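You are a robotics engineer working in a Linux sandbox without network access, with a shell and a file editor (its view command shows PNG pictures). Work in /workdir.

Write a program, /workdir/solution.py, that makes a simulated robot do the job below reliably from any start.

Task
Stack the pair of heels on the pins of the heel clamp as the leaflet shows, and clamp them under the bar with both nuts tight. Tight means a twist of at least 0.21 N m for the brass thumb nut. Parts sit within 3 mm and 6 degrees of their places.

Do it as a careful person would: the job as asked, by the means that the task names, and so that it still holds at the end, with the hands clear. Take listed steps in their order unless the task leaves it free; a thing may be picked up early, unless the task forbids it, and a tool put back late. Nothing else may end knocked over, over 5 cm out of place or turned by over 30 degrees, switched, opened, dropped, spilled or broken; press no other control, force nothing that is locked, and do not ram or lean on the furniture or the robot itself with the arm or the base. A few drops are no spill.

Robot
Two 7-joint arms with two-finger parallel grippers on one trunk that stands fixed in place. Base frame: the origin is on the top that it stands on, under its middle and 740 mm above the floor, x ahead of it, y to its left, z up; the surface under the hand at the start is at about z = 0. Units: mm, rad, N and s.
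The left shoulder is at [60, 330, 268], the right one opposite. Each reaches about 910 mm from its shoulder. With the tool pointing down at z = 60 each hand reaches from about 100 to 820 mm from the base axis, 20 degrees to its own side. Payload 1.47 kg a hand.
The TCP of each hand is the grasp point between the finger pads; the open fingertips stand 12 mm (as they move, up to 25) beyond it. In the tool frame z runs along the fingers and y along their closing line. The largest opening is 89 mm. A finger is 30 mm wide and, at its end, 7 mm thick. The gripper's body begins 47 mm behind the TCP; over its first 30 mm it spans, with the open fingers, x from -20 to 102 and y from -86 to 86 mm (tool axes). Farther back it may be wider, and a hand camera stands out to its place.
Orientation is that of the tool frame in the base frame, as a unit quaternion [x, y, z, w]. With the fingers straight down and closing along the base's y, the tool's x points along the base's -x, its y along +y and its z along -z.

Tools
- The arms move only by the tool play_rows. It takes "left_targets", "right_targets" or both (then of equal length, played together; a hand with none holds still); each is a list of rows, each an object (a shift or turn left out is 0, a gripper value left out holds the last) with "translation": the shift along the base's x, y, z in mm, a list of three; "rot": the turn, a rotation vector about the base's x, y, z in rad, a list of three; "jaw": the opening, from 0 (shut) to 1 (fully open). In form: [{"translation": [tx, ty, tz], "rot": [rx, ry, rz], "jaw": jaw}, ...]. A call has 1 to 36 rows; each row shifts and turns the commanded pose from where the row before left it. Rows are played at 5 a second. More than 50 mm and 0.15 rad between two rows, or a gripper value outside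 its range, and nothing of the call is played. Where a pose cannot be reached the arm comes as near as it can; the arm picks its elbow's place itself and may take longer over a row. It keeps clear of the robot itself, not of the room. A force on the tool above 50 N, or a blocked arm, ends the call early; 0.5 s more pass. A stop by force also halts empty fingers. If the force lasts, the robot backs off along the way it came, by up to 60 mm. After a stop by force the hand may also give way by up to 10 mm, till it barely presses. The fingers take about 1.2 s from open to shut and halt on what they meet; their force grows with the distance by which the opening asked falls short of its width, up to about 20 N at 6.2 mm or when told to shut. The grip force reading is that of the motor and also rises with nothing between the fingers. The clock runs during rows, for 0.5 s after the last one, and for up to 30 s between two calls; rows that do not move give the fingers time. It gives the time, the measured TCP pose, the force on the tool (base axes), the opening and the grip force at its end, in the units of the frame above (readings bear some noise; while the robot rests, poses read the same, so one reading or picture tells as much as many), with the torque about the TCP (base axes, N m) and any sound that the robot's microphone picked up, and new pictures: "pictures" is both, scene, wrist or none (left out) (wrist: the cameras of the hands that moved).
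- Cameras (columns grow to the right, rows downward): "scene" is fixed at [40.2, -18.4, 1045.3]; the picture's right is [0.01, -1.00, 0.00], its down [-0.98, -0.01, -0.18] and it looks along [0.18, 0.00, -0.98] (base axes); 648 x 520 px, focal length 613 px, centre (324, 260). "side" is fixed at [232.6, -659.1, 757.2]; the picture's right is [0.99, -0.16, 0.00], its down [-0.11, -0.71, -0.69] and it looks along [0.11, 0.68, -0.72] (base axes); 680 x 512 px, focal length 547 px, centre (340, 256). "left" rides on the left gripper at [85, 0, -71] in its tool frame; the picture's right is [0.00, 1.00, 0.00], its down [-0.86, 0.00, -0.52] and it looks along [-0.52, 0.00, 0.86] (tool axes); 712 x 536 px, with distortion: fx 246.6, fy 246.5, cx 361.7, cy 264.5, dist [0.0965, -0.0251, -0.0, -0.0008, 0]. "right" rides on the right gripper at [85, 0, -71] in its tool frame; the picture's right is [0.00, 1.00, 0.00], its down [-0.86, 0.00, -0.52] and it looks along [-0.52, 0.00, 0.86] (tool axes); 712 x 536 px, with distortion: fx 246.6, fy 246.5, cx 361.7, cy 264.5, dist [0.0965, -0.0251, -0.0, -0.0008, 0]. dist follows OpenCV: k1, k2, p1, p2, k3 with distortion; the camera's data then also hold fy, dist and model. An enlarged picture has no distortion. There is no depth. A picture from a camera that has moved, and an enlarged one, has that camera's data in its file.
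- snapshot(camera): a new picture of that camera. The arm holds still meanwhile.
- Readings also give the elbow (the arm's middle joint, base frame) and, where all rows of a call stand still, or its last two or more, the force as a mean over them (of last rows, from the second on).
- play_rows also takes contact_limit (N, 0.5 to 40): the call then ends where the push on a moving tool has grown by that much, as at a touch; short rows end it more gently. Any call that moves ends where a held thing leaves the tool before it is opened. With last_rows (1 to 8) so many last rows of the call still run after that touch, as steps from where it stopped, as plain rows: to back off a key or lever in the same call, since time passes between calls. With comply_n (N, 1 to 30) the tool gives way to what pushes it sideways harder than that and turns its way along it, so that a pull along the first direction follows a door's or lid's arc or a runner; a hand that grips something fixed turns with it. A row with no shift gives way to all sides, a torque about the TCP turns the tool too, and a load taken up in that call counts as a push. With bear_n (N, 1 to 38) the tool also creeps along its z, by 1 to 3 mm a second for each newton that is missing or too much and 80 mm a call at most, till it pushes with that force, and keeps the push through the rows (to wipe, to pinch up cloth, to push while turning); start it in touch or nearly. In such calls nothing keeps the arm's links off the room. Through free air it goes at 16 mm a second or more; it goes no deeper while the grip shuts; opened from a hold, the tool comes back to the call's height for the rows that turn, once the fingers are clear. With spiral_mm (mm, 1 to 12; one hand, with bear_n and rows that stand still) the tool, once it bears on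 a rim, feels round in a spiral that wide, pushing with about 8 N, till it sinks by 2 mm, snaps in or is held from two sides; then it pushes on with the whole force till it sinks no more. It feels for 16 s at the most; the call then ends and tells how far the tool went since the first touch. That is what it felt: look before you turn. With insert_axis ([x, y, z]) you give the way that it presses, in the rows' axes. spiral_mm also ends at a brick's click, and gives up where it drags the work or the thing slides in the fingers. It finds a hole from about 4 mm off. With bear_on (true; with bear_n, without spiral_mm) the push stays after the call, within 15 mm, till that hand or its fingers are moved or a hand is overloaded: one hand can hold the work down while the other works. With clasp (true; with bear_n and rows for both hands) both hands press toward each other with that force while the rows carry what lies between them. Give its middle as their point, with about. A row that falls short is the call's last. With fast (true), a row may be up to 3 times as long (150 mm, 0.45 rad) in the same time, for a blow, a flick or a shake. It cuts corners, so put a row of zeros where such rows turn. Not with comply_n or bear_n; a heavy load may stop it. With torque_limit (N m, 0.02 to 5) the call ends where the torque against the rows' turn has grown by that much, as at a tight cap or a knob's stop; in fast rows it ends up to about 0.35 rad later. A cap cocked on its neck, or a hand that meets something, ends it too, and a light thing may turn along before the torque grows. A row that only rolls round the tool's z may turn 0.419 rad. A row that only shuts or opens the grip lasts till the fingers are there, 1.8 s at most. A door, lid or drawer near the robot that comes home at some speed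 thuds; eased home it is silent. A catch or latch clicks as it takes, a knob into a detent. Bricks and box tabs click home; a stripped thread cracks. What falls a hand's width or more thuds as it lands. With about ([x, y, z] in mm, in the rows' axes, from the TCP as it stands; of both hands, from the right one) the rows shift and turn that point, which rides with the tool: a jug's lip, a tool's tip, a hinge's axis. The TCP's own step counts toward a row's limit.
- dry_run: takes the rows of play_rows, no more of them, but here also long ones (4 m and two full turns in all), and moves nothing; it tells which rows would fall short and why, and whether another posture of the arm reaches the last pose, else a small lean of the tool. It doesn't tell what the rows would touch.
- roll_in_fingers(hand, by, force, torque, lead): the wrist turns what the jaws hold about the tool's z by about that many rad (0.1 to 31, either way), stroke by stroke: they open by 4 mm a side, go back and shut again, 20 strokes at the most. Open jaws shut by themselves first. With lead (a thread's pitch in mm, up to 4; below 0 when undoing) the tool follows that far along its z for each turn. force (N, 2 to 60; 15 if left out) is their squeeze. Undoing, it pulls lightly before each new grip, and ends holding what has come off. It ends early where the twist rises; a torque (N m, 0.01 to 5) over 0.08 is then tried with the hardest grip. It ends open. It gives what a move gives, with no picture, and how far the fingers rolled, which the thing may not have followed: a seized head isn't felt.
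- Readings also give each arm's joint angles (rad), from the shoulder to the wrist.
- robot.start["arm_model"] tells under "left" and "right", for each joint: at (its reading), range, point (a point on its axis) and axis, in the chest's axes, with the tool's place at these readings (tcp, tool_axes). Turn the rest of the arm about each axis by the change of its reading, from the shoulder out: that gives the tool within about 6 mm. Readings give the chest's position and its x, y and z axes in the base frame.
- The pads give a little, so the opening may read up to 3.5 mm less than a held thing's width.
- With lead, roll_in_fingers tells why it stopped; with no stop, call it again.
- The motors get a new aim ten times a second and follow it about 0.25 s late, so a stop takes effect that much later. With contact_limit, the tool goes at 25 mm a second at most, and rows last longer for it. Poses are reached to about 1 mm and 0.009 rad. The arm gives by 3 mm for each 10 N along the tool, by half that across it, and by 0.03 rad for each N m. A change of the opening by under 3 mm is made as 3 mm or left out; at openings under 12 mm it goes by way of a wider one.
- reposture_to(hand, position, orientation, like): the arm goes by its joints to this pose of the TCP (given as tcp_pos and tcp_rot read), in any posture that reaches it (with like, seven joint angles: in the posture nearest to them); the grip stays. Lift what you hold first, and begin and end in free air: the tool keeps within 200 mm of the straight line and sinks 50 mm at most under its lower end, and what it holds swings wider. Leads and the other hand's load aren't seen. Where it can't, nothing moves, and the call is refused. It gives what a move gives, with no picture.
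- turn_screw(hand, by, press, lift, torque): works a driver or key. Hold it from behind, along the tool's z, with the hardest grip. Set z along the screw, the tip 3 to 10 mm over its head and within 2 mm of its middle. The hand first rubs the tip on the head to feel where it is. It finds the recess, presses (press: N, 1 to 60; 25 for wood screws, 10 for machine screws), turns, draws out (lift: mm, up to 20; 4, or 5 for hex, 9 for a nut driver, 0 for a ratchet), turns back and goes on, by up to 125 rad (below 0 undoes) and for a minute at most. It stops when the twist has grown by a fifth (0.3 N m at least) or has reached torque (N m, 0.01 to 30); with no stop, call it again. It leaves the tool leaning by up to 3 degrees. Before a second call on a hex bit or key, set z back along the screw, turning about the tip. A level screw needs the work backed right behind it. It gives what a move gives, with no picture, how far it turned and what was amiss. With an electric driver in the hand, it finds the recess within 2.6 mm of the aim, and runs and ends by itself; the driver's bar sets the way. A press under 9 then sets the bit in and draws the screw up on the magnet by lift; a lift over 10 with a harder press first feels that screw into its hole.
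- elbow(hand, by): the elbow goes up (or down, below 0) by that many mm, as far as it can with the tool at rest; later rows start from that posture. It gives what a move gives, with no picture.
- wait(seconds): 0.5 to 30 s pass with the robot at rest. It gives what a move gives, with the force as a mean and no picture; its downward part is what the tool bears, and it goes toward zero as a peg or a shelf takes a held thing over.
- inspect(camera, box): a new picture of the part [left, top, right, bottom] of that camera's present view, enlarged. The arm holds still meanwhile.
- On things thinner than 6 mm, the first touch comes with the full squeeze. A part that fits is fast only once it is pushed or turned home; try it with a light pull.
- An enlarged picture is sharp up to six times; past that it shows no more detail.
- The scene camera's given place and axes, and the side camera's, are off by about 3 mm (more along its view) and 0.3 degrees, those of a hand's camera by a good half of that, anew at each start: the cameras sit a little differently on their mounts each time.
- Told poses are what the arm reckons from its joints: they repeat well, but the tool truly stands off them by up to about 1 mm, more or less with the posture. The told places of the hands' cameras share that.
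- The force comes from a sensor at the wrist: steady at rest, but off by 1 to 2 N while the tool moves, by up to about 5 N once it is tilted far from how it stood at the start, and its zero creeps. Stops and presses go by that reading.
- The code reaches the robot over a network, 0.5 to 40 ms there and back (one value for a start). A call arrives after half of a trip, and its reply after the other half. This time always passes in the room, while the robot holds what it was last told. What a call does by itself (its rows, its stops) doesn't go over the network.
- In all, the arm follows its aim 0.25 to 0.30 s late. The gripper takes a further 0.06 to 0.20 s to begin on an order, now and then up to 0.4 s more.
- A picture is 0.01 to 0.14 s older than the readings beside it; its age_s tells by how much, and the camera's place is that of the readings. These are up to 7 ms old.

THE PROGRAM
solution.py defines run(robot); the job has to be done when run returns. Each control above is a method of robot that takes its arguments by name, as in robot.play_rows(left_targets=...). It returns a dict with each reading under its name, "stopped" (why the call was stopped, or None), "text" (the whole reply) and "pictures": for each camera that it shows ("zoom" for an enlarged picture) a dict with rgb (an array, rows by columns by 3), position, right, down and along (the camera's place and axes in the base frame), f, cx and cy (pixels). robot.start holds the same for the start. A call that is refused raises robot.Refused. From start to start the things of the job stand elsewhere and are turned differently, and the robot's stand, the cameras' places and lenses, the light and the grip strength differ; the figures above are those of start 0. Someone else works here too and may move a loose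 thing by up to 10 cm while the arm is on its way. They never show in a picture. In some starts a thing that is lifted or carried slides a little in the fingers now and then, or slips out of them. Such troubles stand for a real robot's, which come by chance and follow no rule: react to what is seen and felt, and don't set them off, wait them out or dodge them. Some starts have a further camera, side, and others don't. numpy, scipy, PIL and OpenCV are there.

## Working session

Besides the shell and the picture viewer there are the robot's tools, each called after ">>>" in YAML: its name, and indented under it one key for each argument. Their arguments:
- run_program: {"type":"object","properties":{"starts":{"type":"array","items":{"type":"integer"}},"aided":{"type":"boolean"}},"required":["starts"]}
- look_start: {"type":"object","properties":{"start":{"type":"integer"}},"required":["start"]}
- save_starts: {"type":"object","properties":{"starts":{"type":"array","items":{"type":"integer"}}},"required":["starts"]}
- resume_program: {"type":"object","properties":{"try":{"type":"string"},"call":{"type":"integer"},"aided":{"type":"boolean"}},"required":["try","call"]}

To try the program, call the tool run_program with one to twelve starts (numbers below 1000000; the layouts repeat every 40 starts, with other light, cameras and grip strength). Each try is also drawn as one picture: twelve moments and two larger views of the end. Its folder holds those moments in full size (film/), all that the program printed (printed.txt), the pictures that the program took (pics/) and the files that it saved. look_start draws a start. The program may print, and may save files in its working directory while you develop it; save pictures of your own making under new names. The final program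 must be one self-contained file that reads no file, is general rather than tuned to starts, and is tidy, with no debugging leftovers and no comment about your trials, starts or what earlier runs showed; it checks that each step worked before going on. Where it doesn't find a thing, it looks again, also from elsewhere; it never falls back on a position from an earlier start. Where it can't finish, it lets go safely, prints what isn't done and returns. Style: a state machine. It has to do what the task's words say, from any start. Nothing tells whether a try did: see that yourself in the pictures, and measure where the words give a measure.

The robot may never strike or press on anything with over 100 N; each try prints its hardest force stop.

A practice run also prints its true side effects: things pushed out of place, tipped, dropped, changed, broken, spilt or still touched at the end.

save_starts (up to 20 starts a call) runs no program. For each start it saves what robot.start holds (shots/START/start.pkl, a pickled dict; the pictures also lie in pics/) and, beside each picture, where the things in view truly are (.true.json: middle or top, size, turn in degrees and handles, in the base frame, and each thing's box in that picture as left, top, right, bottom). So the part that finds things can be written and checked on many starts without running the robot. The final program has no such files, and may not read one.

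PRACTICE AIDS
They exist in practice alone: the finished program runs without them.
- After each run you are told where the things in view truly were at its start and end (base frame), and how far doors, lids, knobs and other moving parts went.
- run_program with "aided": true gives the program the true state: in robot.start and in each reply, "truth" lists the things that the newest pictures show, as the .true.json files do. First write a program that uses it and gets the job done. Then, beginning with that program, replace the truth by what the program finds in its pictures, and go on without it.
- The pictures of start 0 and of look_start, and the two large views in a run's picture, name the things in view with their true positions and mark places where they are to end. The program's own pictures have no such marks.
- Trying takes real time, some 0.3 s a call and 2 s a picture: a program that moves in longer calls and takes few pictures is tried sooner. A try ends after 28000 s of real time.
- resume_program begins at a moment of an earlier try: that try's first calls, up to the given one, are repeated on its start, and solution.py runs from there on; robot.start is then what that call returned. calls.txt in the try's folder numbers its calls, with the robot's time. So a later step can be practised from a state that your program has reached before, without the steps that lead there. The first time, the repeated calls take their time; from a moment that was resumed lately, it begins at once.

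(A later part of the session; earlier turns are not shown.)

```bash
cd /workdir; cat src/e_things.py; cat src/j_job.py | head -330
```

```text
# --------------------------------------------------------------------------- the things

LAYER = 8.0
PLATE_TOP, PIN_TOP, POST_TOP, STUD_TOP = 14.0, 41.8, 46.0, 65.0
THREAD_TOP, PITCH = 64.0, 1.25      # a nut that is set on a stud's coned end comes to rest on the thread
STATION_X, PIN_X, STUD_X = 44.0, 11.0, 105.0
BAR_HEIGHT, BAR_WIDTH = 10.0, 24.0
NUT_HEIGHT, HUB_HEIGHT, WHEEL_RADIUS, HUB_RADIUS = 17.0, 6.0, 15.0, 8.0
HEEL_BREAST = -24.0


def heel_outline(half_width):
    """A heel from above, about the point between its holes: the round back toward +y."""
    angles = np.linspace(0, np.pi, 25)
    back = np.column_stack([half_width * np.cos(angles), (half_width + 2) * np.sin(angles)])
    corner = np.array([(0, 2), (0.6, 0.6), (2, 0)]) + (0.88 - half_width, HEEL_BREAST)
    return np.vstack([back, corner, corner[::-1] * (-1, 1)])


def lift_shape(half_width):
    shape = Shape().prism(heel_outline(half_width), 0, LAYER)
    for side in (1, -1):
        shape.marking(circle(3.0, (side * PIN_X, 0), 12), LAYER)
    return shape


def tip_shape():
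    return Shape().prism(heel_outline(22.0), 0, LAYER - 0.7)


def bar_shape():
    end = np.array([(118, -11.85), (119.85, -10), (119.85, 10), (118, 11.85)])
    shape = Shape(5.0).prism(np.vstack([end, -end]), 0, BAR_HEIGHT)
    for side in (1, -1):
        shape.marking(circle(4.9, (side * STUD_X, 0), 16), BAR_HEIGHT)
    return shape


def nut_shape():
    star = circle(1.0) * np.tile([WHEEL_RADIUS, 13.85], 12)[:, None]
    shape = Shape().prism(star, HUB_HEIGHT, NUT_HEIGHT, (1.0, 0.5, 1.0), core=circle(14.0))
    shape.prism(circle(HUB_RADIUS), 0, HUB_HEIGHT, (1.0, 1.0, 0.3))
    return shape.marking(circle(4.4, count=16), NUT_HEIGHT).marking(circle(4.4, count=16), 0, -UP)


def clamp_shape():
    shape = Shape(5.0).prism(rectangle(-124.7, 124.7, -44.7, 44.7), 1, PLATE_TOP - 1, (0.2, 0.2, 0.4))
    for side in (1, -1):
        shape.marking(heel_outline(31.0) + (side * STATION_X, 0), PLATE_TOP)
        shape.prism(circle(9.0, (side * STUD_X, 0)), PLATE_TOP, POST_TOP, (0.0, 0.5, 1.0))
        shape.prism(circle(4.0, (side * STUD_X, 0)), POST_TOP, STUD_TOP - 1, (0.0, 0.6, 0.0))
        for pin in (side * STATION_X + PIN_X, side * STATION_X - PIN_X):
            shape.prism(circle(2.5, (pin, 0)), PLATE_TOP, PIN_TOP - 1.5, (0.0, 0.7, 0.0))
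            shape.marking(circle(1.35, (pin, 0), 6), PIN_TOP, weight=0.7)
    return shape


def board_shape(length, width):
    return Shape(6.0).prism(rectangle(-length / 2, length / 2, -width / 2, width / 2), 0, LAYER)


def fingertip_shape():
    """The outline that the open fingertips show to the hand's camera, in the tool frame."""
    shape, face = Shape(1.7), (1.0, 0.0, 0.0)
    for side in (1, -1):
        for start, end in (((15.5, 51.7, 8.7), (15.5, 51.7, -0.3)), ((14.75, 47.5, 11.23), (14.75, 50.8, 11.23)),
                           ((-10.5, 44.5, 11.03), (11.5, 44.5, 11.03)), ((-14.5, 44.5, 8), (-14.5, 44.5, -16))):
            shape.line(np.multiply(start, (1, side, 1)), np.multiply(end, (1, side, 1)), face, face, 1.0, 1.0)
    return shape


def tint(warmth, yellowness, red):
    """A test for colours by their ranges of log(red / green), log(green / blue) and red."""
    def test(colours):
        r, g, b = np.moveaxis(colours + 4.0, -1, 0)
        measures = zip((np.log(r / g), np.log(g / b), r), (warmth, yellowness, red))
        return np.all([(low < measure) & (measure < high) for measure, (low, high) in measures], 0)
    return test


def brass_tint(colours):
    return tint((0.0, 0.6), (0.68, 9), (45, 999))(colours) | tint((-0.08, 0.2), (0.2, 9), (190, 999))(colours) | (colours[..., 0] > 241)


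def level_rests(height, period, count):
    return [flat_pose(0, 0, height, yaw) for yaw in np.arange(count) * period / count]


def tumbled_rests(shape, height, tilts, count):
    """Poses of a shape tipped toward every side, with its lowest point at a height and its middle over the origin."""
    rests = []
    for tilt, heading in itertools.product(tilts, np.arange(count) * 2 * np.pi / count):
        rest = pose(matrix=rotation(UP * heading) @ rotation((0, tilt, 0)))
        corners = shape.corners(rest)
        rests.append(shifted(rest, (*-corners.mean(0)[:2], height - corners[:, 2].min())))
    return rests


@dataclass(eq=False)
class Kind:
    """A kind of thing: how it looks, how it may lie and how many there are."""
    name: str
    shape: Shape
    tint: object
    rests: list
    count: int = 2
    cell: float = 1.6       # the step in which pictures are searched for it
    lean: float = 0.12      # how far it may well lean out of its resting pose
    proof: float = 0.62     # the share of its edges that a close picture has to bear out
    scores: object = edge_scores        # how places in a picture are rated for it

    def __post_init__(self):
        corners = self.shape.corners()
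        self.low, self.high = corners.min(0), corners.max(0)
        self.middle = (self.low + self.high) / 2
        self.radius = norm(corners - self.middle).max()

    def points(self, frame):
        """Points all over the box about a thing at a pose."""
        counts = np.ceil((self.high - self.low) / 60).astype(int) + 1
        return apply(frame, list(itertools.product(*map(np.linspace, self.low, self.high, counts))))

    def squeezed(self, direction, strain):
        """The same thing as rubber gives in a grip: shortened along a direction, and bulging a little."""
        squeeze = pose(matrix=(1 + strain / 5) * np.eye(3) - strain * np.outer(direction, direction))
        return replace(self, shape=Shape().add(self.shape, squeeze, 1.0))


HEEL_RESTS = level_rests(5.0, 2 * np.pi, 48)
WIDE = Kind("wide lift", lift_shape(29.0), tint((0.04, 0.38), (0.12, 0.56), (40, 999)), HEEL_RESTS)
MEDIUM = Kind("medium lift", lift_shape(26.5), tint((0.5, 1.3), (-0.1, 0.45), (25, 999)), HEEL_RESTS)
NARROW = Kind("narrow lift", lift_shape(24.0), tint((0.25, 0.62), (0.1, 0.6), (25, 190)), HEEL_RESTS)
TIP = Kind("rubber tip", tip_shape(), tint((-0.12, 0.28), (-0.18, 0.24), (0, 90)), HEEL_RESTS)
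BAR = Kind("bar", bar_shape(), tint((-0.1, 0.22), (-0.14, 0.23), (40, 999)), level_rests(5.0, np.pi, 90), 1, 2.2, 0.03)
NUT = Kind("thumb nut", nut_shape(), brass_tint, level_rests(5.0, np.pi / 6, 3), cell=1.1)
FALLEN_NUT = replace(NUT, rests=tumbled_rests(NUT.shape, 0.0, (0.8, np.pi / 2), 32), scores=silhouette_scores)
CLAMP = Kind("clamp", clamp_shape(), tint((-0.6, 0.03), (-0.1, 0.5), (20, 200)), level_rests(0.0, 2 * np.pi, 120),
             1, 2.4, 0.002, 0.48)
BOARDS = tuple(Kind("board", board_shape(*size), None, level_rests(0.0, np.pi, 90), 1, 3.5, 0.002)
               for size in ((250, 180), (260, 150)))
HEELS = (WIDE, MEDIUM, NARROW, TIP)
PARTS = (*HEELS, BAR, NUT)
FINGERTIPS = fingertip_shape()

# The leaflet leans on its stand; its frame lies under the middle of the sheet's lower edge.
LEAFLET_HALF_WIDTH, LEAFLET_DEPTH, LEAFLET_HEIGHT = 210.0, 150.0, 265.0


def leaflet_solid(x, y, half_width=LEAFLET_HALF_WIDTH):
    profile = [(0, 0), (LEAFLET_DEPTH + 45, 0), (LEAFLET_DEPTH + 45, LEAFLET_HEIGHT), (LEAFLET_DEPTH, LEAFLET_HEIGHT)]
    return Solid(profile, -half_width, half_width, pose((x, y, 0), rotation((np.pi / 2, 0, 0))))


def find_leaflet(views):
    """Where the leaflet's lower edge is, from the step from white to darker all round its sheet."""
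    slope = unit(np.array([LEAFLET_DEPTH, 0, LEAFLET_HEIGHT]))
    across = np.array([0.0, 1.0, 0.0])
    rim = [(y * across + 2 * slope, slope) for y in np.linspace(-200, 200, 14)]
    rim += [(side * LEAFLET_HALF_WIDTH * across + up * slope, -side * across)
            for side in (1, -1) for up in np.linspace(10, 200, 10)]
    points, inward = np.moveaxis(np.array(rim), 1, 0)
    places = np.array(list(itertools.product(np.arange(300, 580, 4.0), np.arange(-600, 500, 5.0), [0.0])))
    votes = np.zeros(len(places))
    for view in views:
        inner, outer = (places[:, None] + points + 5 * way * inward for way in (1, -1))
        light, dark = (view.colours(side, 2.0) + 10 for side in (inner, outer))
        white = (light[..., 2] > 0.68 * light.max(-1)) & (light[..., 2] > 100)
        step = np.clip(np.log(light[..., 2] / dark[..., 2]), -0.3, 0.3) / 0.3
        votes += ((np.where(white, step, -0.3) - 0.1) * view.frames(inner) * view.frames(outer)).sum(1)
    return (places[votes.argmax(), :2], votes.max()) if votes.max() > 5 else None


# --------------------------------------------------------------------------- the job

NEAR = 5.0              # from this far over the pins or studs a held part is lined up
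MOST_SETBACKS = 10      # on the way to one seat
SNUG, TIGHT, AMPLY_TIGHT = 0.12, 0.21, 0.33     # twists on a nut, in N m
GIVE = 0.07             # in mm for each newton with which a nut pulls the hand sideways

# Where a part does not go on at once, it is tried again a little to each side.
PECKS = [np.zeros(3)] + [rotation(UP * 0.8 * np.pi * k)[:, 0] for k in range(5)]


class Impasse(Exception):
    """The job cannot be finished."""


def entry_height(kind):
    """The height over the clamp's foot at which a part meets the pins or studs."""
    return STUD_TOP if kind in (BAR, NUT) else PIN_TOP


class Job:
    """The state machine.  Each state is a method that gives the next state, or raises a Setback."""

    def __init__(self, robot):
        self.arms = Arms(robot)
        self.bench = Bench(self.arms)
        self.part = None        # the sighting of the part in work
        self.plan = None        # how it is taken up
        self.grip = None        # how it is held; None while the hands are empty
        self.placing = None     # where it is bound for
        self.seat = None        # that place in the clamp's frame
        self.aside = False      # whether it is only to be moved to a handier place
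        self.sought = None      # a missing kind of thing, and where to look first
        self.turned = 0.0       # how far the nut in work has been turned
        self.idle_twist = 0.0   # what the wrist reads with the fingers open about that nut
        self.relief = None      # how far the hand has given way to that nut's sideways pull
        self.setbacks = 0

    @property
    def hand(self):
        return self.plan.hand

    def run(self, state=None):
        state = state or self.prepare
        while state is not None:
            try:
                state = state()
            except Setback as setback:
                print(f"Setback: {setback}.")
                self.setbacks += 1
                state = self.recover if self.setbacks <= MOST_SETBACKS else self.give_up
            except Impasse as impasse:
                print(f"Impasse: {impasse}.")
                state = self.give_up

    # ----- finding things

    def prepare(self):
        """Find the leaflet, so as to keep clear of it, and how the hands' cameras sit."""
        arms = self.arms
        leaflet = find_leaflet([arms.viewed(*shot) for shot in arms.robot.start["pictures"].items()])
        if leaflet is None:
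            arms.room.solids = [leaflet_solid(390.0, 0.0, 900.0)]
        else:
            arms.room.solids = [leaflet_solid(*leaflet[0])]
            self.bench.middle = leaflet[0][1]
        for hand in HANDS:
            arms.calibrate(hand)
        return self.survey

    def survey(self):
        for outlook in self.bench.survey():
            self.bench.scan(*outlook)
        return self.choose

    def lose(self, thing, place):
        """Forget where a thing was, and have it searched for about a place."""
        if thing in self.bench.things:
            self.bench.things.remove(thing)
        self.sought = thing.kind, place[:2]

    def search(self):
        (kind, place), self.sought = self.sought, None
        missing = self.bench.missing(kind)
        for count, outlook in enumerate(self.bench.outlooks(place)):
            self.bench.scan(*outlook, (kind,), (0.0, 22.0, 45.0) if count and kind is not CLAMP else (0.0,))
            if self.bench.missing(kind) < missing:
                return self.choose if self.grip is None else self.carry
        raise Impasse(f"a {kind.name} cannot be found")

    # ----- taking up a part

    def seat_goals(self):
        kind, seats = self.bench.next_step()
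        turns = {BAR: np.pi * np.arange(2), NUT: np.pi / 6 * np.arange(12)}.get(kind, [0.0])
        return [(0.0, self.bench.clamp.frame @ seat @ flat_pose(0, 0, 0, yaw)) for seat in seats for yaw in turns]

    def choose(self):
        """Decide which part goes on next, and how."""
        bench = self.bench
        kind = bench.next_step()[0]
        if kind is None:
            return self.finish
        if bench.missing(CLAMP) or not bench.sighted(kind):
            self.sought = CLAMP if bench.missing(CLAMP) else kind, None
            return self.search
        parts = bench.sighted(kind)[::-1]
        for self.part in parts:
            self.seat = bench.seat_of(self.part)
            if self.seat is not None:
                return self.engage if kind is NUT else self.note_mounted
        if self.setbacks > MOST_SETBACKS:
            raise Impasse(f"no {kind.name} comes to lie as it has to")
        for self.aside, self.part in itertools.product((False, True), parts):
            self.plan = self.plan_aside() if self.aside else self.plan_mounting()
            if self.plan is not None:
                return self.examine
        self.lose(self.part, self.part.middle)
        raise Setback(f"no hand can take up a {kind.name} as it seems to lie")

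    def note_mounted(self):
        self.bench.mount(self.part, self.seat)
        self.setbacks, self.turned = 0, 0.0
        return self.choose

    def plan_mounting(self):
        part, goals = self.part, self.seat_goals()
        if tilt_of(part.frame) > MOST_TILT:
            return None
        return plan_transfer(self.arms, part, upright_grips(part.kind), lambda grip: goals, self.bench.solids(part))

    def plan_aside(self):
        part, spots = self.part, self.bench.free_spots(self.part)
        fallen = part.kind is NUT and tilt_of(part.frame) > MOST_TILT
        grips = righting_grips(part.frame) if fallen else upright_grips(part.kind, steep=True)
        return plan_transfer(self.arms, part, grips, lambda grip: resting_goals(part, grip, spots), self.bench.solids(part))

    def examine(self):
        """Come up to the part, and see on the way that it still lies as planned."""
        arms, part, plan = self.arms, self.part, self.plan
        planned = part.frame
        part.failed_grips.append((plan.hand, plan.grip.held))
        arms.go(plan.hand, plan.run.first)
        arms.grip(plan.hand, plan.opening)
        for closely in (False, True):
            if closely:
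                arms.move(plan.hand, approach(plan.grip.tool(part.frame))[-1])
            if not self.bench.measure(plan.hand, part):
                self.lose(part, part.middle)
                raise Setback(f"the {part.kind.name} is not where it was")
            if not is_near(part.frame, planned, 6.0, 0.1):
                part.failed_grips.clear()
                raise Setback(f"the {part.kind.name} does not lie as it seemed to")
        return self.grasp

    def holds(self):
        return -6 < self.arms.opening(self.hand) - self.grip.width < 4

    def grasp(self):
        arms, part, hand, grip = self.arms, self.part, self.hand, self.plan.grip
        tool = grip.tool(part.frame)
        leaving = departure(part.kind, grip, tool)
        if not arms.reaches(hand, [tool] + leaving):
            raise Setback(f"the {hand} hand does not reach the {part.kind.name}")
        arms.move(hand, tool @ pose((4 - READY) * UP))
        if arms.feel(hand, tool, 5.0, 3.0) > 2.5:
            raise Setback(f"something is in the fingers' way at the {part.kind.name}")
        arms.grip(hand, 0.0)
        self.grip = grip
        if not self.holds():
            self.grip = None
            arms.grip(hand, self.plan.opening)
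            raise Setback(f"the fingers missed the {part.kind.name}")
        self.bench.things.remove(part)
        arms.loads[hand] = part.kind, grip.held
        for target in leaving:
            arms.move(hand, target, 12.0)
        return self.carry

    # ----- carrying and mounting it

    def carry(self):
        """Take the part over an open seat, or over a free spot where that cannot be."""
        arms, bench, part, hand = self.arms, self.bench, self.part, self.hand
        if not self.holds():
            raise Setback(f"the {part.kind.name} has slipped out of the fingers")
        for self.aside in (self.aside, True):
            goals = resting_goals(part, self.grip, bench.free_spots(part)) if self.aside else self.seat_goals()
            self.placing = plan_placing(arms, hand, part.kind, self.grip, goals, bench.solids(), arms.joints(hand))
            if self.placing is not None and arms.has_route(hand, self.placing.run.first):
                arms.go(hand, self.placing.run.first)
                return self.set_down if self.aside else self.align
        raise Impasse(f"there is no place for the {part.kind.name}")

    def see_load(self):
        """Find how the part sits in the fingers.  Gives whether the picture bears that out."""
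        arms, kind, grip = self.arms, self.part.kind, self.grip
        if not self.holds():
            raise Setback(f"the {kind.name} has slipped out of the fingers")
        tool = arms.tool(self.hand)
        view = arms.look(self.hand, surroundings(kind, tool @ grip.held, 10))
        pivot = pose(UP * (tip_depth(grip.width) - 3))
        guesses = [tool @ pivot @ pose((x, 0, 0), rotation((0, turn, 0))) @ inverse(pivot) @ grip.held
                   for turn in (0, 0.25, -0.25) for x in (0, 7, -7)]
        model = kind.squeezed(grip.held[1, :3], 1 - arms.opening(self.hand) / grip.width) if kind is TIP else kind
        found = best_fit(model, guesses, view, (5, 0.7, 4, 0.05, 0.15, 0.05), (), tool[:3, :3], 0.8)
        if found.support > kind.proof:
            self.grip = Grip(inverse(tool) @ found.frame, grip.width, grip.cost)
            arms.loads[self.hand] = kind, self.grip.held
        self.part.frame = tool @ self.grip.held
        return found.support > kind.proof

    def let_go(self, opening):
        """Open the fingers, and leave the part as a loose one where it is now."""
        arms, part = self.arms, self.part
        part.frame = arms.tool(self.hand) @ self.grip.held
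        arms.grip(self.hand, opening)
        self.grip, arms.loads = None, {}
        part.failed_grips.clear()
        self.bench.things.append(part)
        arms.rise(self.hand)

    def set_down(self):
        arms, hand, planned = self.arms, self.hand, self.grip
        self.see_load()
        if not is_near(self.grip.held, planned.held, 3.0, 0.1):
            return self.carry
        tool = planned.tool(self.placing.goal)
        arms.feel(hand, shifted(tool, UP * 20), 6.0, 5.0)
        if arms.feel(hand, shifted(tool, -UP), 4.0) > 7:
            raise Setback(f"something is in the way of the {self.part.kind.name}")
        self.let_go(self.placing.opening)
        self.part.frame = levelled(self.part.frame, self.part.middle)
        self.setbacks += 1
        return self.check

    def seated_tool(self, height=0.0):
        """The tool's pose with the part over its seat."""
        seat = turned_like(self.part.kind, self.bench.clamp.frame @ self.seat, self.placing.goal)
        return self.grip.tool(shifted(seat, UP * height))

    def see_clamp(self):
        """Find the clamp exactly; where the load hides it, from either side."""
        arms, bench, hand = self.arms, self.bench, self.hand
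        if bench.locate_clamp(hand):
            return
        start = arms.aims[hand]
        sides = [shifted(start, bench.clamp.frame[:3, 1] * way) for way in (50, -50)]
        for side in sorted(sides, key=lambda side: -side[0, 3]):
            if arms.can_move(hand, side):
                arms.move(hand, side)
                found = bench.locate_clamp(hand)
                arms.move(hand, start)
                if found:
                    return
        self.lose(bench.clamp, bench.clamp.middle)
        raise Setback("the clamp is not where it was")

    def align(self):
        """Line the part up just over the pins or studs, by pictures of both."""
        arms, bench, kind, hand = self.arms, self.bench, self.part.kind, self.hand
        self.seat = min(bench.next_step()[1], key=lambda seat: apart(bench.clamp.frame @ seat, self.placing.goal)[0])
        for attempt in range(5):
            if not self.see_load():
                self.aside = True
                raise Setback(f"the {kind.name} cannot be made out in the fingers")
            if attempt == 0:
                self.see_clamp()
            else:
                bench.locate_clamp(hand)
            target, end = self.seated_tool(entry_height(kind) - self.seat[2, 3] + NEAR), self.seated_tool()
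            if not hand_is_clear(end, (self.grip.width,), bench.solids()) or not arms.reaches(hand, [target, end]):
                self.aside = True
                raise Setback(f"the {kind.name} cannot be put on as it is held")
            if is_near(arms.tool(hand), target, 2.0, 0.02):
                return self.insert
            if not is_near(shifted(arms.tool(hand), UP * (target - arms.tool(hand))[2, 3]), target, 5.0, 0.05):
                arms.move(hand, carrying_pose(kind, self.grip, end), 15.0)
            arms.move(hand, target, 15.0)
        raise Setback(f"the {kind.name} does not line up")

    def insert(self):
        """Lower the part till it is on its seat, or till it withstands a light pull, as a nut does on its thread."""
        arms, kind, hand = self.arms, self.part.kind, self.hand
        entry = entry_height(kind) - self.seat[2, 3]
        depth, push, pull, step = (entry - 3.5, 4.0, 4.0, 1.0) if kind is NUT else (-1.5, 9.0, 12.0, 1.5)
        for offset in PECKS:
            above, held = shifted(self.seated_tool(entry + 3.5), offset), self.grip.held
            arms.move(hand, above)
            arms.feel(hand, shifted(self.seated_tool(depth), offset), push, step)
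            if (arms.tool(hand) - self.seated_tool())[2, 3] < 1.8 or arms.feel(hand, above, pull, step) > 2.2:
                self.let_go(self.placing.opening)
                return self.check
            self.see_load()
            if not is_near(self.grip.held, held, 2.0, 0.05):
                raise Setback(f"the {kind.name} has shifted in the fingers")
        raise Setback(f"the {kind.name} did not go down to its seat")

    def check(self):
        """See where the part has come to lie."""
        if not self.bench.measure(self.hand, self.part):
            self.lose(self.part, self.part.middle)
            raise Setback(f"the {self.part.kind.name} is not where it was let go")
        return self.choose

    # ----- screwing down a nut

    def see_nut(self):
        """Find the nut on its stud.  Gives its height over its seat."""
        bench, nut = self.bench, self.part
        view = self.arms.look(self.hand, surroundings(NUT, nut.frame, 15))
        guesses = [flat_pose(*nut.frame[:3, 3], yaw) for yaw in np.arange(3) * np.pi / 18]
        found = best_fit(NUT, guesses, view, (2, 2, 2, 0.03, 0.03, 0.2), bench.screens(nut, bench.clamp))
        if found.support < NUT.proof:
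            self.lose(nut, nut.middle)
            raise Setback("the nut is not to be seen on its stud")
        nut.frame = found.frame
        offset = (found.frame - bench.clamp.frame @ self.seat)[:3, 3]
        return offset[2]

    def engage(self):
        """Bring open fingers about a nut that sits on its stud."""
        arms, nut = self.arms, self.part
        strokes = [plan_stroke(arms, hand, self.bench.clamp.frame @ self.seat) for hand in HANDS]
        if not any(strokes):
            raise Impasse("no hand can turn the nut")
        self.plan = stroke = min(filter(None, strokes), key=lambda one: one.cost + 0.5 * arms.is_parked(one.hand))
        self.relief = np.zeros(3)
```

```bash
cd /workdir; sed -n 330,442p src/j_job.py; cat src/h_grips.py
```

```text
        self.relief = np.zeros(3)
        arms.go(stroke.hand, stroke.posture)
        arms.grip(stroke.hand, NUT_GRIP_WIDTH + RELEASE)
        self.see_nut()
        if not arms.reaches(stroke.hand, [stroke.tool(nut.frame), *self.helix(stroke.tool(nut.frame), stroke.angle, 0.3)]):
            arms.room.refused[stroke.hand].append(stroke.posture)
            raise Setback(f"the {stroke.hand} hand does not reach all round the nut")
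        arms.move(stroke.hand, stroke.tool(nut.frame, NUT_HEIGHT + 3))
        self.see_nut()
        if arms.feel(stroke.hand, stroke.tool(nut.frame)) > 2.5:
            raise Setback("something is in the fingers' way at the nut")
        return self.run_down

    def helix(self, start, angle, step):
        """The poses by which a tool turns clockwise with the nut."""
        axis = (start @ self.plan.grip.held)[:3, 3]
        return [shifted(turned(start, -UP * turn, axis), -UP * PITCH * turn / (2 * np.pi))
                for turn in np.linspace(0, angle, int(abs(angle) / step) + 2)[1:]]

    def stroke_done(self):
        """How far the hand has turned since the stroke's beginning."""
        return wrap(self.plan.yaw - yaw_of(self.arms.aims[self.hand] @ self.plan.grip.held) - 2.5) + 2.5

    def run_down(self):
        """Make one stroke, which ends early where the nut meets the bar."""
        arms, hand, stroke, nut = self.arms, self.hand, self.plan, self.part
        height = self.see_nut()
        if self.turned > 2 * np.pi * (THREAD_TOP - self.seat[2, 3] + 5) / PITCH:
            raise Impasse("the nut turns without coming tight")
        arms.move(hand, shifted(stroke.tool(nut.frame), self.relief))
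        idle_force, self.idle_twist = arms.force(hand), arms.twist(hand)
        arms.grip(hand, 0.0)
        first_force = arms.force(hand)
        if abs(arms.opening(hand) - NUT_GRIP_WIDTH) > 4:
            raise Setback("the fingers missed the nut")
        height -= PITCH * stroke.angle / (2 * np.pi)
        stopped = arms.play(hand, self.helix(arms.aims[hand], stroke.angle, 0.14 if height > 1 else 0.08), torque_limit=SNUG)
        pull = (first_force + arms.force(hand)) / 2 - idle_force
        self.relief = np.clip(self.relief + GIVE * pull * (1, 1, 0), -2.5, 2.5)
        if stopped and height > 1.5:
            raise Setback(f"the nut does not turn freely ({stopped})")
        return self.tighten if stopped else self.turn_back

    def turn_back(self):
        arms, hand, angle = self.arms, self.hand, self.stroke_done()
        self.turned += angle
        self.part.frame = shifted(self.part.frame, -UP * PITCH * angle / (2 * np.pi))
        arms.grip(hand, NUT_GRIP_WIDTH + RELEASE)
        if arms.play(hand, self.helix(arms.aims[hand], -angle, 0.14)):
            raise Setback("the hand could not turn back about the nut")
        arms.settle(hand)
        return self.run_down

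    def tighten(self):
        """Turn on in small steps till the twist is ample, or till the nut forces the fingers apart."""
        arms, hand = self.arms, self.hand
        twists, width = [0.0, 0.0], arms.opening(hand)
        while self.stroke_done() < self.plan.angle:
            if arms.play(hand, self.helix(arms.aims[hand], 0.035, 0.02)):
                raise Setback("the hand was stopped while tightening")
            twists.append(arms.twist(hand) - self.idle_twist)
            twist, slipping = np.convolve(twists, np.ones(3) / 3, "valid").max(), arms.opening(hand) > width + 1
            if twist > (TIGHT + 0.04 if slipping else AMPLY_TIGHT):
                print(f"A nut is tight, with a twist of {twist:.2f} N m.")
                arms.grip(hand, NUT_GRIP_WIDTH + RELEASE)
                arms.rise(hand)
                return self.note_mounted
            if slipping:
                raise Setback(f"the fingers slipped round the nut at {twist:.2f} N m")
        return self.turn_back

    # ----- when things go wrong, and the end

    def recover(self):
        """Get the hands clear of the work, and go on from what they hold."""
        arms = self.arms
        if isinstance(self.plan, Stroke):
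            arms.grip(self.hand, NUT_GRIP_WIDTH + RELEASE)
        if self.grip is not None and not self.holds():
            self.grip, arms.loads = None, {}
            self.lose(self.part, arms.tool(self.hand)[:3, 3])
            arms.rise(self.hand)
            arms.grip(self.hand, FULL_OPENING)
        for hand in HANDS:
            arms.rise(hand)
        if self.sought is not None:
            return self.search
        return self.choose if self.grip is None else self.carry

    def give_up(self):
        """Put down what is held: on a free spot or, failing that, on what lies under the hand."""
        arms = self.arms
        with suppress(Setback, Impasse):
            self.recover()
            if self.grip is not None:
                self.aside = True
                self.carry()
        if self.grip is not None:
            with suppress(Setback):
                lowest = apply(arms.tool(self.hand), arms.load_points(self.hand))[:, 2].min()
                arms.feel(self.hand, shifted(arms.aims[self.hand], -UP * lowest), 4.0)
            with suppress(Setback):
                self.let_go(self.grip.width + RELEASE)
        return self.finish

    def finish(self):
        """Take both hands away from the work, and tell what is left undone."""
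        for hand in sorted(HANDS, key=self.arms.is_parked):
            with suppress(Setback):
                self.arms.park(hand)
        undone = [f"{len(seats) - self.bench.count_mounted(kind)} x {kind.name}"
                  for kind, seats in STEPS if self.bench.count_mounted(kind) < len(seats)]
        print(f"Not done: {', '.join(undone)}." if undone else "The heels are stacked and clamped.")


# --------------------------------------------------------------------------- grips

TIP_GAP = 1.5           # the fingertips stay this far above what a part lies on
RELEASE = 8.0           # the fingers open by this much to let go
MOST_TILT = 0.45        # a part that leans more has to be set upright first
HOVER, READY = 100.0, 38.0      # from this far off a part is examined, and seen a last time
NUT_GRIP_WIDTH = 2 * WHEEL_RADIUS * np.cos(np.pi / 12)
WHEEL_MIDDLE = np.array([0.0, 0.0, (HUB_HEIGHT + NUT_HEIGHT) / 2])
BODY_POINTS = np.vstack([box_points((-36, -55, -120), (36, 55, -46)), box_points((-70, -20, -118), (-60, 20, -78)),
                         box_points((70, -22, -95), (110, 22, -60))])


@dataclass
class Grip:
    held: np.ndarray    # the part's pose in the tool frame
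    width: float
    cost: float

    def tool(self, frame):
        """The tool's pose with the part at a pose."""
        return frame @ inverse(self.held)


def grip_at(middle, heading, lean, slide, width, cost, floor):
    """A grip about a point of a part, as deep as it may be without going below a floor."""
    tool = pointing_down(middle, heading, lean) @ pose((slide, 0, 0))
    height = apply(tool, finger_points(width))[:, 2].min() - floor
    return Grip(inverse(tool @ pose((0, 0, (TIP_GAP - height) / tool[2, 2]))), width, cost)


def upright_grips(kind, floor=0.0, steep=False):
    """The grips on a part that lies the right way up, the best first; steep ones serve only to move it aside."""
    if kind is NUT:
        lines = [(WHEEL_MIDDLE, heading, NUT_GRIP_WIDTH, 0.0) for heading in (np.arange(12) + 0.5) * np.pi / 6]
        stances = ((0.2, 0, 1.2), (0.35, 2, 2.2), (0.5, 4, 3.5))
    elif kind is BAR:
        offsets = ((8, 0.0), (25, 1.5), (-15, 2.0)) + steep * ((55, 3.0), (-55, 3.0), (80, 4.0), (-80, 4.0), (105, 5.0), (-105, 5.0))
        lines = [((side * offset, 0, BAR_HEIGHT / 2), heading, BAR_WIDTH, cost)
                 for heading, side in ((0, 1), (np.pi, -1)) for offset, cost in offsets]
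        stances = ((0.17, 0, 1.5), (0.35, 0, 3.0))
    else:
        length, width = (kind.high - kind.low)[1::-1]
        lines = [((0, kind.middle[1], LAYER / 2), heading, length, 0.0) for heading in (0, np.pi)]
        lines += [((0, -2, LAYER / 2), heading, width, 0.7) for heading in (np.pi / 2, -np.pi / 2)]
        stances = ((0, 7, 0.9), (0.17, 5, 1.5), (0.35, 7, 3.0), (0.5, 9, 4.5)) + steep * ((0.65, 10, 5.0), (0.8, 10, 6.0))
    stances = [(0, 0, 0.0)] + [(way * lean, way * slide, cost) for way in (1, -1) for lean, slide, cost in stances]
    grips = [grip_at(middle, heading, lean, slide, width, cost + more, floor)
             for middle, heading, width, cost in lines for lean, slide, more in stances]
    return sorted(grips, key=lambda grip: grip.cost)


def righting_grips(frame):
    """The grips across the wheel of a nut that has fallen over."""
    middle, heading = apply(frame, WHEEL_MIDDLE), np.arctan2(frame[1, 2], frame[0, 2])
    depth, grips = 6.0 - tip_depth(NUT_GRIP_WIDTH), []
    for turn, lean, slide in itertools.product((0, np.pi), (0.0, 0.2, 0.35, 0.5, 0.65, -0.2), (0, 5, -5)):
        tool = pointing_down(middle, heading + turn, lean if turn else -lean) @ pose((slide, 0, depth))
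        for roll in (0.0, 0.22, -0.22):
            held = inverse(turned(tool, frame[:3, 2] * roll, middle)) @ frame
            grips.append(Grip(held, NUT_GRIP_WIDTH, abs(lean) + abs(slide) / 10 + 4 * abs(roll)))
    return grips


def hand_is_clear(tool, openings, solids):
    """Whether the gripper has room at a pose, at each opening and on its last stretch there."""
    fingers = np.vstack([finger_points(opening) for opening in openings])
    fingers = apply(tool, np.vstack([fingers, fingers - 12 * UP]))
    body = apply(tool, BODY_POINTS)
    return (fingers[:, 2].min() > -0.5 and body[:, 2].min() > 15
            and all(solid.gap(fingers, 2.5).min() > -0.5 and solid.gap(body).min() > 8 for solid in solids))


def widest_margin(tool, grip, margins, solids):
    """The first of some margins by which the fingers have room to stand wider than a grip, or None."""
    return next((margin for margin in margins if hand_is_clear(tool, (grip.width, grip.width + margin), solids)), None)


def carrying_pose(kind, grip, tool):
    """The pose straight above a tool pose at which the hand and its part clear everything on the bench."""
    points = apply(tool, np.vstack([finger_points(grip.width), kind.points(grip.held)]))
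    return shifted(tool, UP * max(TRAVEL_HEIGHT + 12 - points[:, 2].min(), 20.0))


def approach(tool):
    """The poses from which a hand examines a part on its way to a grip: the first one at the travelling height."""
    hover = tool @ pose(-HOVER * UP)
    return [shifted(hover, UP * max(TRAVEL_HEIGHT + 4 - apply(hover, TIP_POINTS)[:, 2].min(), 0)), tool @ pose(-READY * UP)]


def departure(kind, grip, tool):
    """The poses by which a hand leaves with a part: up off what it lies on, then back along the fingers."""
    lifted = shifted(tool, UP * 10)
    return [lifted, lifted @ pose(UP * (carrying_pose(kind, grip, tool) - lifted)[2, 3] / tool[2, 2])]


def levelled(frame, about):
    """A frame turned upright by the shortest way."""
    return turned(frame, unit(np.cross(frame[:3, 2], UP)) * tilt_of(frame), about)


def resting_goals(part, grip, spots):
    """Costs and poses for setting a part down on one of some spots (cost, place, turn).

    A nut rights itself from a small tilt; from a greater one it sinks onto its hub and its wheel."""
    goals = []
    level = grip.tool(levelled(part.frame, part.middle))
    lean = np.arccos(np.clip(-level[2, 2], -1, 1))
    for (cost, spot, turn), tilt in itertools.product(spots, (0.0, 0.2, 0.35, 0.5, 0.85, 1.05)):
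        if tilt == 0 or (part.kind is NUT and tilt < lean):
            tool = turned(level, unit(np.cross(UP, level[:3, 2])) * tilt, part.middle)
            tool = turned(tool, UP * turn, part.middle)
            frame = tool @ grip.held
            lowest = part.kind.shape.corners(frame)[:, 2].min()
            drop = max(lowest + 1 - apply(tool, finger_points(grip.width))[:, 2].min(), 0.0)
            foot = np.r_[apply(frame, part.kind.middle)[:2], lowest - drop]
            goals.append((cost + 6 * tilt + drop / 2, shifted(frame, spot - foot)))
    return sorted(goals, key=lambda goal: goal[0])


@dataclass
class Placing:
    """How a hand brings a part that it holds down to a goal."""
    goal: np.ndarray
    opening: float
    run: Run
    cost: float


def plan_placing(arms, hand, kind, grip, goals, solids, near, budget=np.inf):
    """The cheapest way to one of some goals (pairs of a cost and a pose of the part), or None."""
    planner, best = arms.planner(hand, kind.points(grip.held)), None
    for cost, goal in goals:
        tool = grip.tool(goal)
        margin = widest_margin(tool, grip, (RELEASE, 4.0), solids) if cost + 0.4 < budget else None
        if margin is not None:
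            cost += (RELEASE - margin) / 8
            run = planner.run([carrying_pose(kind, grip, tool), tool], near)
            if run is not None and cost + run.cost < budget:
                best, budget = Placing(goal, grip.width + margin, run, cost + run.cost), min(cost + run.cost, cost + 1.2)
    return best


@dataclass
class Plan:
    """How a hand takes up a part so that it can bring it to a goal."""
    hand: str
    grip: Grip
    opening: float
    run: Run
    cost: float


def plan_transfer(arms, part, grips, goals, solids):
    """The cheapest plan that takes a part by one of some grips to one of goals(grip), or None."""
    best = None
    for grip, hand in itertools.product(sorted(grips, key=lambda grip: grip.cost), HANDS):
        cost = grip.cost + (0.0 if arms.is_parked(OTHER[hand]) else 0.6)
        budget = np.inf if best is None else best.cost
        if cost + 0.9 > budget or any(by == hand and is_near(grip.held, held, 2.0, 0.08) for by, held in part.failed_grips):
            continue
        tool = grip.tool(part.frame)
        margin = widest_margin(tool, grip, (14, 10, 7), solids)
        if margin is None:
            continue
        run = arms.planner(hand).run([*approach(tool), tool, *departure(part.kind, grip, tool)],
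                                     None if arms.is_parked(hand) else arms.joints(hand))
        if run is None:
            continue
        cost += run.cost + (14 - margin) / 6
        placing = plan_placing(arms, hand, part.kind, grip, goals(grip), solids, run.last, budget - cost)
        if placing is not None and arms.has_route(hand, run.first):
            best = Plan(hand, grip, grip.width + margin, run, cost + placing.cost)
    return best


@dataclass
class Stroke:
    """How a hand turns a nut: clockwise from a yaw through an angle, beginning in a posture above it."""
    hand: str
    grip: Grip
    yaw: float
    angle: float
    posture: np.ndarray
    cost: float

    def tool(self, nut, height=0.0):
        """The tool's pose at the stroke's beginning, with the nut at a pose."""
        return self.grip.tool(flat_pose(*nut[:3, 3] + UP * height, self.yaw))


def plan_stroke(arms, hand, seat):
    """The best stroke of a hand for a nut on its way down to a seat, or None."""
    planner, best = arms.planner(hand), None
    angles = np.arange(19) * np.pi / 12
    lengths = np.arange(3, len(angles), 3)      # whole eighths of a turn
    for grip in upright_grips(NUT, floor=1.5):
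        if abs(wrap(np.arctan2(*grip.held[0, 1::-1]) - angles[1])) > 0.1:
            continue
        if best is not None and best.cost < grip.cost + 1.5:
            break
        for yaw in np.arange(12) * np.pi / 6:
            tools = [grip.tool(flat_pose(*seat[:3, 3], yaw - angle)) for angle in angles]
            costs, ways, gaps = planner.runs([shifted(tools[0], UP * 60), shifted(tools[0], UP * 30)] + tools)
            totals = grip.cost + costs[:, None] + crowding(gaps[:, 2 + lengths] - 2) + 4 / angles[lengths]
            if totals.size and totals.min() < (99 if best is None else best.cost):
                way, length = np.unravel_index(totals.argmin(), totals.shape)
                best = Stroke(hand, grip, yaw, angles[lengths[length]], ways[way, 0], totals.min())
    return best
```

```bash
cd /workdir; cat src/i_bench.py src/g_find.py
```

```text
# --------------------------------------------------------------------------- the bench

STATIONS = tuple(flat_pose(side * STATION_X, 0, PLATE_TOP) for side in (1, -1))

# The leaflet's steps in their order: what goes on, and its seats in the clamp's frame.
STEPS = (*((kind, [shifted(station, UP * LAYER * layer) for station in STATIONS])
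           for layer, kind in enumerate(HEELS)),
         (BAR, [flat_pose(0, 0, POST_TOP)]),
         (NUT, [flat_pose(side * STUD_X, 0, POST_TOP + BAR_HEIGHT) for side in (1, -1)]))


def surroundings(kind, frame, margin):
    return apply(frame, box_points(kind.low - margin * np.array([1, 1, 0.3]), kind.high + margin * np.array([1, 1, 0.3])))


def turned_like(kind, frame, model):
    """Of the poses in which a thing looks the same, the one that is turned most like a model."""
    period = {BAR: np.pi, NUT: np.pi / 6}.get(kind, 2 * np.pi)
    turn = yaw_of(inverse(frame) @ model)
    return frame @ flat_pose(0, 0, 0, turn - wrap(turn, period))


def best_fit(kind, guesses, view, spread, solids, axes=np.eye(3), enough=0.9):
    """The best of the fits from some guesses, the likeliest first; one that is good enough ends the search."""
    best = close = fit(kind.shape, guesses[0], view, spread, 1.5, solids, axes)
    for guess in guesses:
        found = fit(kind.shape, guess, view, spread, 5.0, solids, axes)
        found = fit(kind.shape, found.frame, view, spread, 2.0, solids, axes)
        if found.support > max(best.support, close.support + 0.05) or is_near(found.frame, best.frame, 0.5, 0.01):
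            best = found
        if best.support > enough:
            break
    return best


def measured(thing, view, solids):
    """A fit of a thing that lies about where it was sighted, level or propped up on something."""
    kind, frame, middle = thing.kind, thing.frame, thing.middle
    if kind not in PARTS:
        return best_fit(kind, [frame], view, (8, 8, 1.5, 0.004, 0.004, 0.05), solids)
    spread = (6, 6, 6, 0.15, 0.15, 0.15)
    if kind is NUT:
        guesses = [guess for model, count in ((NUT, 3), (FALLEN_NUT, 16))
                   for _, guess in search(view, model, middle, 14, 0.9, middle[2] - 14, count)[:count]]
        frame = best_fit(kind, [frame] + guesses, view, spread, solids).frame
        guesses = [frame @ flat_pose(0, 0, 0, way * np.pi / 18) for way in (1, -1)]
    else:
        tilts = [side * 0.1 * frame[:3, 1] for side in (1, -1)] if kind is BAR else np.c_[circle(0.22, count=6), np.zeros(6)]
        guesses = [turned(levelled(frame, middle), tilt, middle) for tilt in (np.zeros(3), *tilts)]
    return best_fit(kind, [frame] + guesses, view, spread, solids)


class Bench:
    """What is known to lie on the bench and to sit on the clamp."""

    def __init__(self, arms):
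        self.arms = arms
        self.things = []
        self.mounted = []       # (kind, seat) of each part on the clamp
        self.middle = -130.0    # the y of the work place, in front of the leaflet

    def sighted(self, *kinds):
        return [thing for thing in self.things if thing.kind in kinds]

    @property
    def clamp(self):
        return self.sighted(CLAMP)[0]

    def count_mounted(self, kind):
        return sum(mounted is kind for mounted, _ in self.mounted)

    def missing(self, kind):
        return kind.count - len(self.sighted(kind)) - self.count_mounted(kind)

    def next_step(self):
        """The first kind of part that still has open seats, and those seats."""
        for kind, seats in STEPS:
            seats = [seat for seat in seats if not any(seat is taken for _, taken in self.mounted)]
            if seats:
                return kind, seats
        return None, []

    def seat_of(self, part):
        """The open seat that a part sits on (a nut: anywhere on the thread above it), or None."""
        for seat in self.next_step()[1]:
            offset = inverse(self.clamp.frame @ seat) @ turned_like(part.kind, part.frame, self.clamp.frame)
            if part.kind is NUT:
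                offset = flat_pose(0, 0, -np.clip(offset[2, 3], 0, THREAD_TOP - seat[2, 3])) @ offset
                offset = offset @ flat_pose(0, 0, 0, -yaw_of(offset))
            if is_near(offset, np.eye(4), 2.2, 0.07):
                return seat
        return None

    def mount(self, part, seat):
        self.things.remove(part)
        self.mounted.append((part.kind, seat))

    def assembly(self):
        """The clamp's shape with what is mounted on it."""
        shape = Shape().add(CLAMP.shape, np.eye(4), 1.0)
        for kind, seat in self.mounted:
            shape.add(kind.shape, seat, 0.0 if kind is NUT else 0.4)
        return shape

    def solids(self, *left_out):
        solids = []
        for thing in self.things:
            if thing not in left_out:
                solids += self.assembly().placed_solids(thing.frame) if thing.kind is CLAMP else thing.solids()
        return solids

    def screens(self, *left_out):
        """The solids that may hide something."""
        return self.solids(*left_out, *self.sighted(*BOARDS)) + self.arms.load_solids()

    def model(self, kind):
        """A kind of thing as it looks by now."""
        return replace(CLAMP, shape=self.assembly()) if kind is CLAMP else kind

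    def is_new(self, one):
        """Whether a sighting is not just a known thing seen again, or seen as something else."""
        if one.kind not in PARTS:
            return all(norm(one.middle - two.middle) > 100 for two in self.sighted(CLAMP, *BOARDS))
        solids = [solid for part in self.sighted(*PARTS) for solid in part.solids()]
        for clamp, (kind, seat) in itertools.product(self.sighted(CLAMP), self.mounted):
            solids += kind.shape.placed_solids(clamp.frame @ seat)
        return (all(solid.gap(one.middle) > 0 for solid in solids)
                and all(norm(one.middle - two.middle) > 20 for two in self.sighted(one.kind)))

    def is_mark(self, one):
        """Whether a sighting is one of the heel marks on the clamp's plate, taken for a lift."""
        return one.kind is WIDE and any(is_near(one.frame, clamp.frame @ station, 30.0, 0.15) and self.seat_of(one) is None
                                        for clamp in self.sighted(CLAMP) for station in STATIONS)

    def measure(self, camera, thing):
        """Bring a thing's pose up to date from a close picture.  Gives whether the picture bears it out."""
        view = self.arms.look(camera, surroundings(thing.kind, thing.frame, 15))
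        screens = self.screens(thing)
        found = measured(replace(thing, kind=self.model(thing.kind)), view, screens)
        if found.support < thing.kind.proof or found.seen < 0.4:
            return False
        if thing.kind in HEELS and tint_share(view, thing.kind, found.frame, screens) < 0.4:
            return False
        thing.frame, thing.score = turned_like(thing.kind, found.frame, thing.frame), found.support
        return True

    def raise_onto_support(self, part, eye):
        """A far picture tells the distance poorly: a part that seems sunk into what it lies on is nearer."""
        corners = part.kind.shape.corners(part.frame)
        floors = np.zeros(len(corners))
        for board in self.sighted(*BOARDS):
            floors[(np.abs(apply(inverse(board.frame), corners)) < board.kind.high - 4)[:, :2].all(1)] = LAYER
        ray = eye - part.middle
        part.frame = shifted(part.frame, ray / ray[2] * max((floors - corners[:, 2]).max(), 0.0))

    def scan(self, camera, low, high, kinds=(CLAMP, *BOARDS, *PARTS), heights=(0.0,)):
        """Look over a part of the bench for missing things, and then closely at each that seems to be there."""
        view = self.arms.look(camera, box_points((*low, 0), (*high, 0)))
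        for kind in filter(self.missing, kinds):
            least = 0.55 if kind in BOARDS else 0.42
            for one in sightings_in(view, self.model(kind), low, high, self.screens(), heights)[:kind.count + 2]:
                one.kind = kind
                if self.missing(kind) and one.score > least and self.is_new(one):
                    if self.measure(camera, one) and self.is_new(one):
                        self.things.append(one)
                        if kind in PARTS:
                            self.raise_onto_support(one, view.eye)
                    self.things = [thing for thing in self.things if not self.is_mark(thing)]
        self.arms.room.take_in(np.array([thing.middle for thing in self.things] + [np.zeros(3)]), 200.0)

    def overlook(self, place, height, headings):
        """Bring a hand's camera over a place, from the first heading that allows it.  Gives that hand, or None."""
        arms = self.arms
        hands = list(arms.loads) or HANDS
        for back, heading in itertools.product((0, 70, 140), headings):
            tool = pointing_down((*place + back * np.array([np.cos(heading), np.sin(heading)]), height), heading)
            runs = {hand: arms.planner(hand).run([tool], arms.joints(hand)) for hand in hands}
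            costs = {hand: run.cost + 0.5 * arms.is_parked(hand) for hand, run in runs.items()
                     if run and arms.has_route(hand, run.first)}
            if costs:
                hand = min(costs, key=costs.get)
                arms.go(hand, runs[hand].first)
                return hand
        return None

    def survey(self, offsets=(-290, 0, 290), x=320.0, headings=(0.0, 0.6, -0.6)):
        """Bring a camera over one stretch of the bench after another; yields the camera and the stretch."""
        for y in self.middle + np.array(offsets):
            hand = self.overlook(np.array([x, y]), 300.0, headings)
            if hand is not None:
                yield hand, (x - 270, y - 200), (x + 180, y + 200)

    def outlooks(self, place):
        """Like survey: first about a place, if one is given, and then over all the bench from other sides."""
        if place is not None:
            for turn in (0.0, 1.3, -1.3):
                hand = self.overlook(place, 230.0, turn + np.array([0.0, 0.5, -0.5]))
                if hand is not None:
                    yield hand, place - 150, place + 150
        yield from self.survey((150, -150, -450, 400), 260.0)
        for hand in HANDS:
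            if hand not in self.arms.loads:
                self.arms.park(hand)
        for camera, y, x in itertools.product(sorted(set(self.arms.lenses) - set(HANDS)), (-300, 0, 300, -600), (350, 50)):
            yield camera, (x - 150, self.middle + y - 150), (x + 150, self.middle + y + 150)
        yield from self.survey((-290, 0, 290), 300.0, (1.2, -1.2, 0.6, -0.6))

    def locate_clamp(self, camera):
        """Bring the clamp's pose up to date from a close picture.  Gives whether the picture bears it out."""
        view = self.arms.look(camera, surroundings(CLAMP, self.clamp.frame, 5))
        found = fit(self.assembly(), self.clamp.frame, view, (3, 3, 1.5, 0.003, 0.003, 0.02), 3.0,
                    self.screens(self.clamp))
        if found.support < CLAMP.proof or found.seen < 0.4:
            return False
        self.clamp.frame = found.frame
        return True

    def free_spots(self, part):
        """Costs, places and turns at which a part has room about it, on the bench or on a board."""
        spots = np.array(list(itertools.product(np.arange(180, 400, 20.0), self.middle + np.arange(-320, 321, 20.0), [4.0])))
        from_robot = np.min([norm(spots[:, :2] - (60, y)) for y in (-330, 0, 330)], 0)
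        outline = (part.kind.points(levelled(part.frame, part.middle)) - part.middle) * (1, 1, 0)
        solids, chosen = self.solids(part, *self.sighted(*BOARDS)) + self.arms.room.solids, []
        for turn in (0, 0.8, -0.8, 1.6, -1.6, np.pi):
            points = spots[:, None] + outline @ rotation(UP * turn).T
            room = np.min([solid.gap(points + UP * height).min(1) for solid in solids for height in (0, 8)], 0)
            places = spots * (1, 1, 0)
            for board in self.sighted(*BOARDS):
                gaps = (np.abs(apply(inverse(board.frame), points)) - board.kind.high)[..., :2].max(2)
                on_board = gaps.max(1) < 0
                room = np.minimum(room, np.where(on_board, 99, gaps.min(1)))
                places[on_board, 2] = LAYER
            costs = (norm(spots - part.middle) / 400 + abs(turn) / 4 + np.maximum(240 - from_robot, 0) / 30
                     + np.maximum(40 - room, 0) / 20 + 99 * (room < 18))
            for _ in range(3):
                best = costs.argmin()
                if costs[best] < 99:
                    chosen.append((costs[best], places[best], turn))
                costs = costs + 99 * (norm(spots - spots[best]) < 70)
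        return chosen


# --------------------------------------------------------------------------- finding things

@dataclass(eq=False)
class Sighting:
    kind: Kind
    frame: np.ndarray
    score: float
    failed_grips: list = field(default_factory=list)

    @property
    def middle(self):
        return apply(self.frame, self.kind.middle)

    def solids(self):
        return self.kind.shape.placed_solids(self.frame)


def tint_share(view, kind, frame, solids=()):
    """The share of a thing's face that has its kind's colour."""
    points = kind.middle + (kind.high - kind.low) * 0.28 * np.random.default_rng(0).uniform(-1, 1, (40, 3))
    points = apply(frame, points)
    shown = view.shows(points, solids)
    return kind.tint(view.colours(points[None, shown])).mean() if shown.sum() >= 10 else 0.0


def sightings_near(view, kind, centre, radius, solids=(), height=0.0):
    """The things of a kind that a picture seems to show about a place, the likeliest first."""
    found = []
    cell = max(kind.cell, view.pixel_size(np.r_[centre[:2], 0]))
    guesses = search(view, kind, centre, radius, cell, height)
    spread = (6, 6, 5 if kind in PARTS else 1.5, kind.lean, kind.lean, 0.2)
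    for score, guess in guesses[:4]:
        if score < 0.55 * guesses[0][0] or (kind in PARTS and tint_share(view, kind, guess, solids) < 0.4):
            continue
        result = fit(kind.shape, guess, view, spread, 2.5 * cell, solids)
        found.append(Sighting(kind, result.frame, result.support * min(1.0, 0.35 + result.seen)))
    if kind is NUT:     # however it lies, it shows as a patch of brass
        found += [Sighting(kind, guess, score - 0.15) for score, guess in search(view, FALLEN_NUT, centre, radius, cell, height)]
    return distinct(found)


def distinct(sightings):
    """The sightings by their scores, without those that a better one accounts for."""
    kept = []
    for one in sorted(sightings, key=lambda sighting: -sighting.score):
        if all(norm((one.middle - two.middle)[:2]) > min(one.kind.radius, two.kind.radius) for two in kept):
            kept.append(one)
    return kept


def sightings_in(view, kind, low, high, solids=(), heights=(0.0,)):
    """The things of a kind that a picture seems to show in a part of the bench."""
    radius = 75.0 if kind.radius < 50 else 150.0
    counts = np.ceil((np.array(high) - low) / (2 * radius)).astype(int)
    tiles = itertools.product(*(a + (np.arange(n) + 0.5) * (b - a) / n for a, b, n in zip(low, high, counts)))
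    return distinct([one for tile, height in itertools.product(tiles, heights)
                     for one in sightings_near(view, kind, np.array(tile), radius, solids, height)])
```

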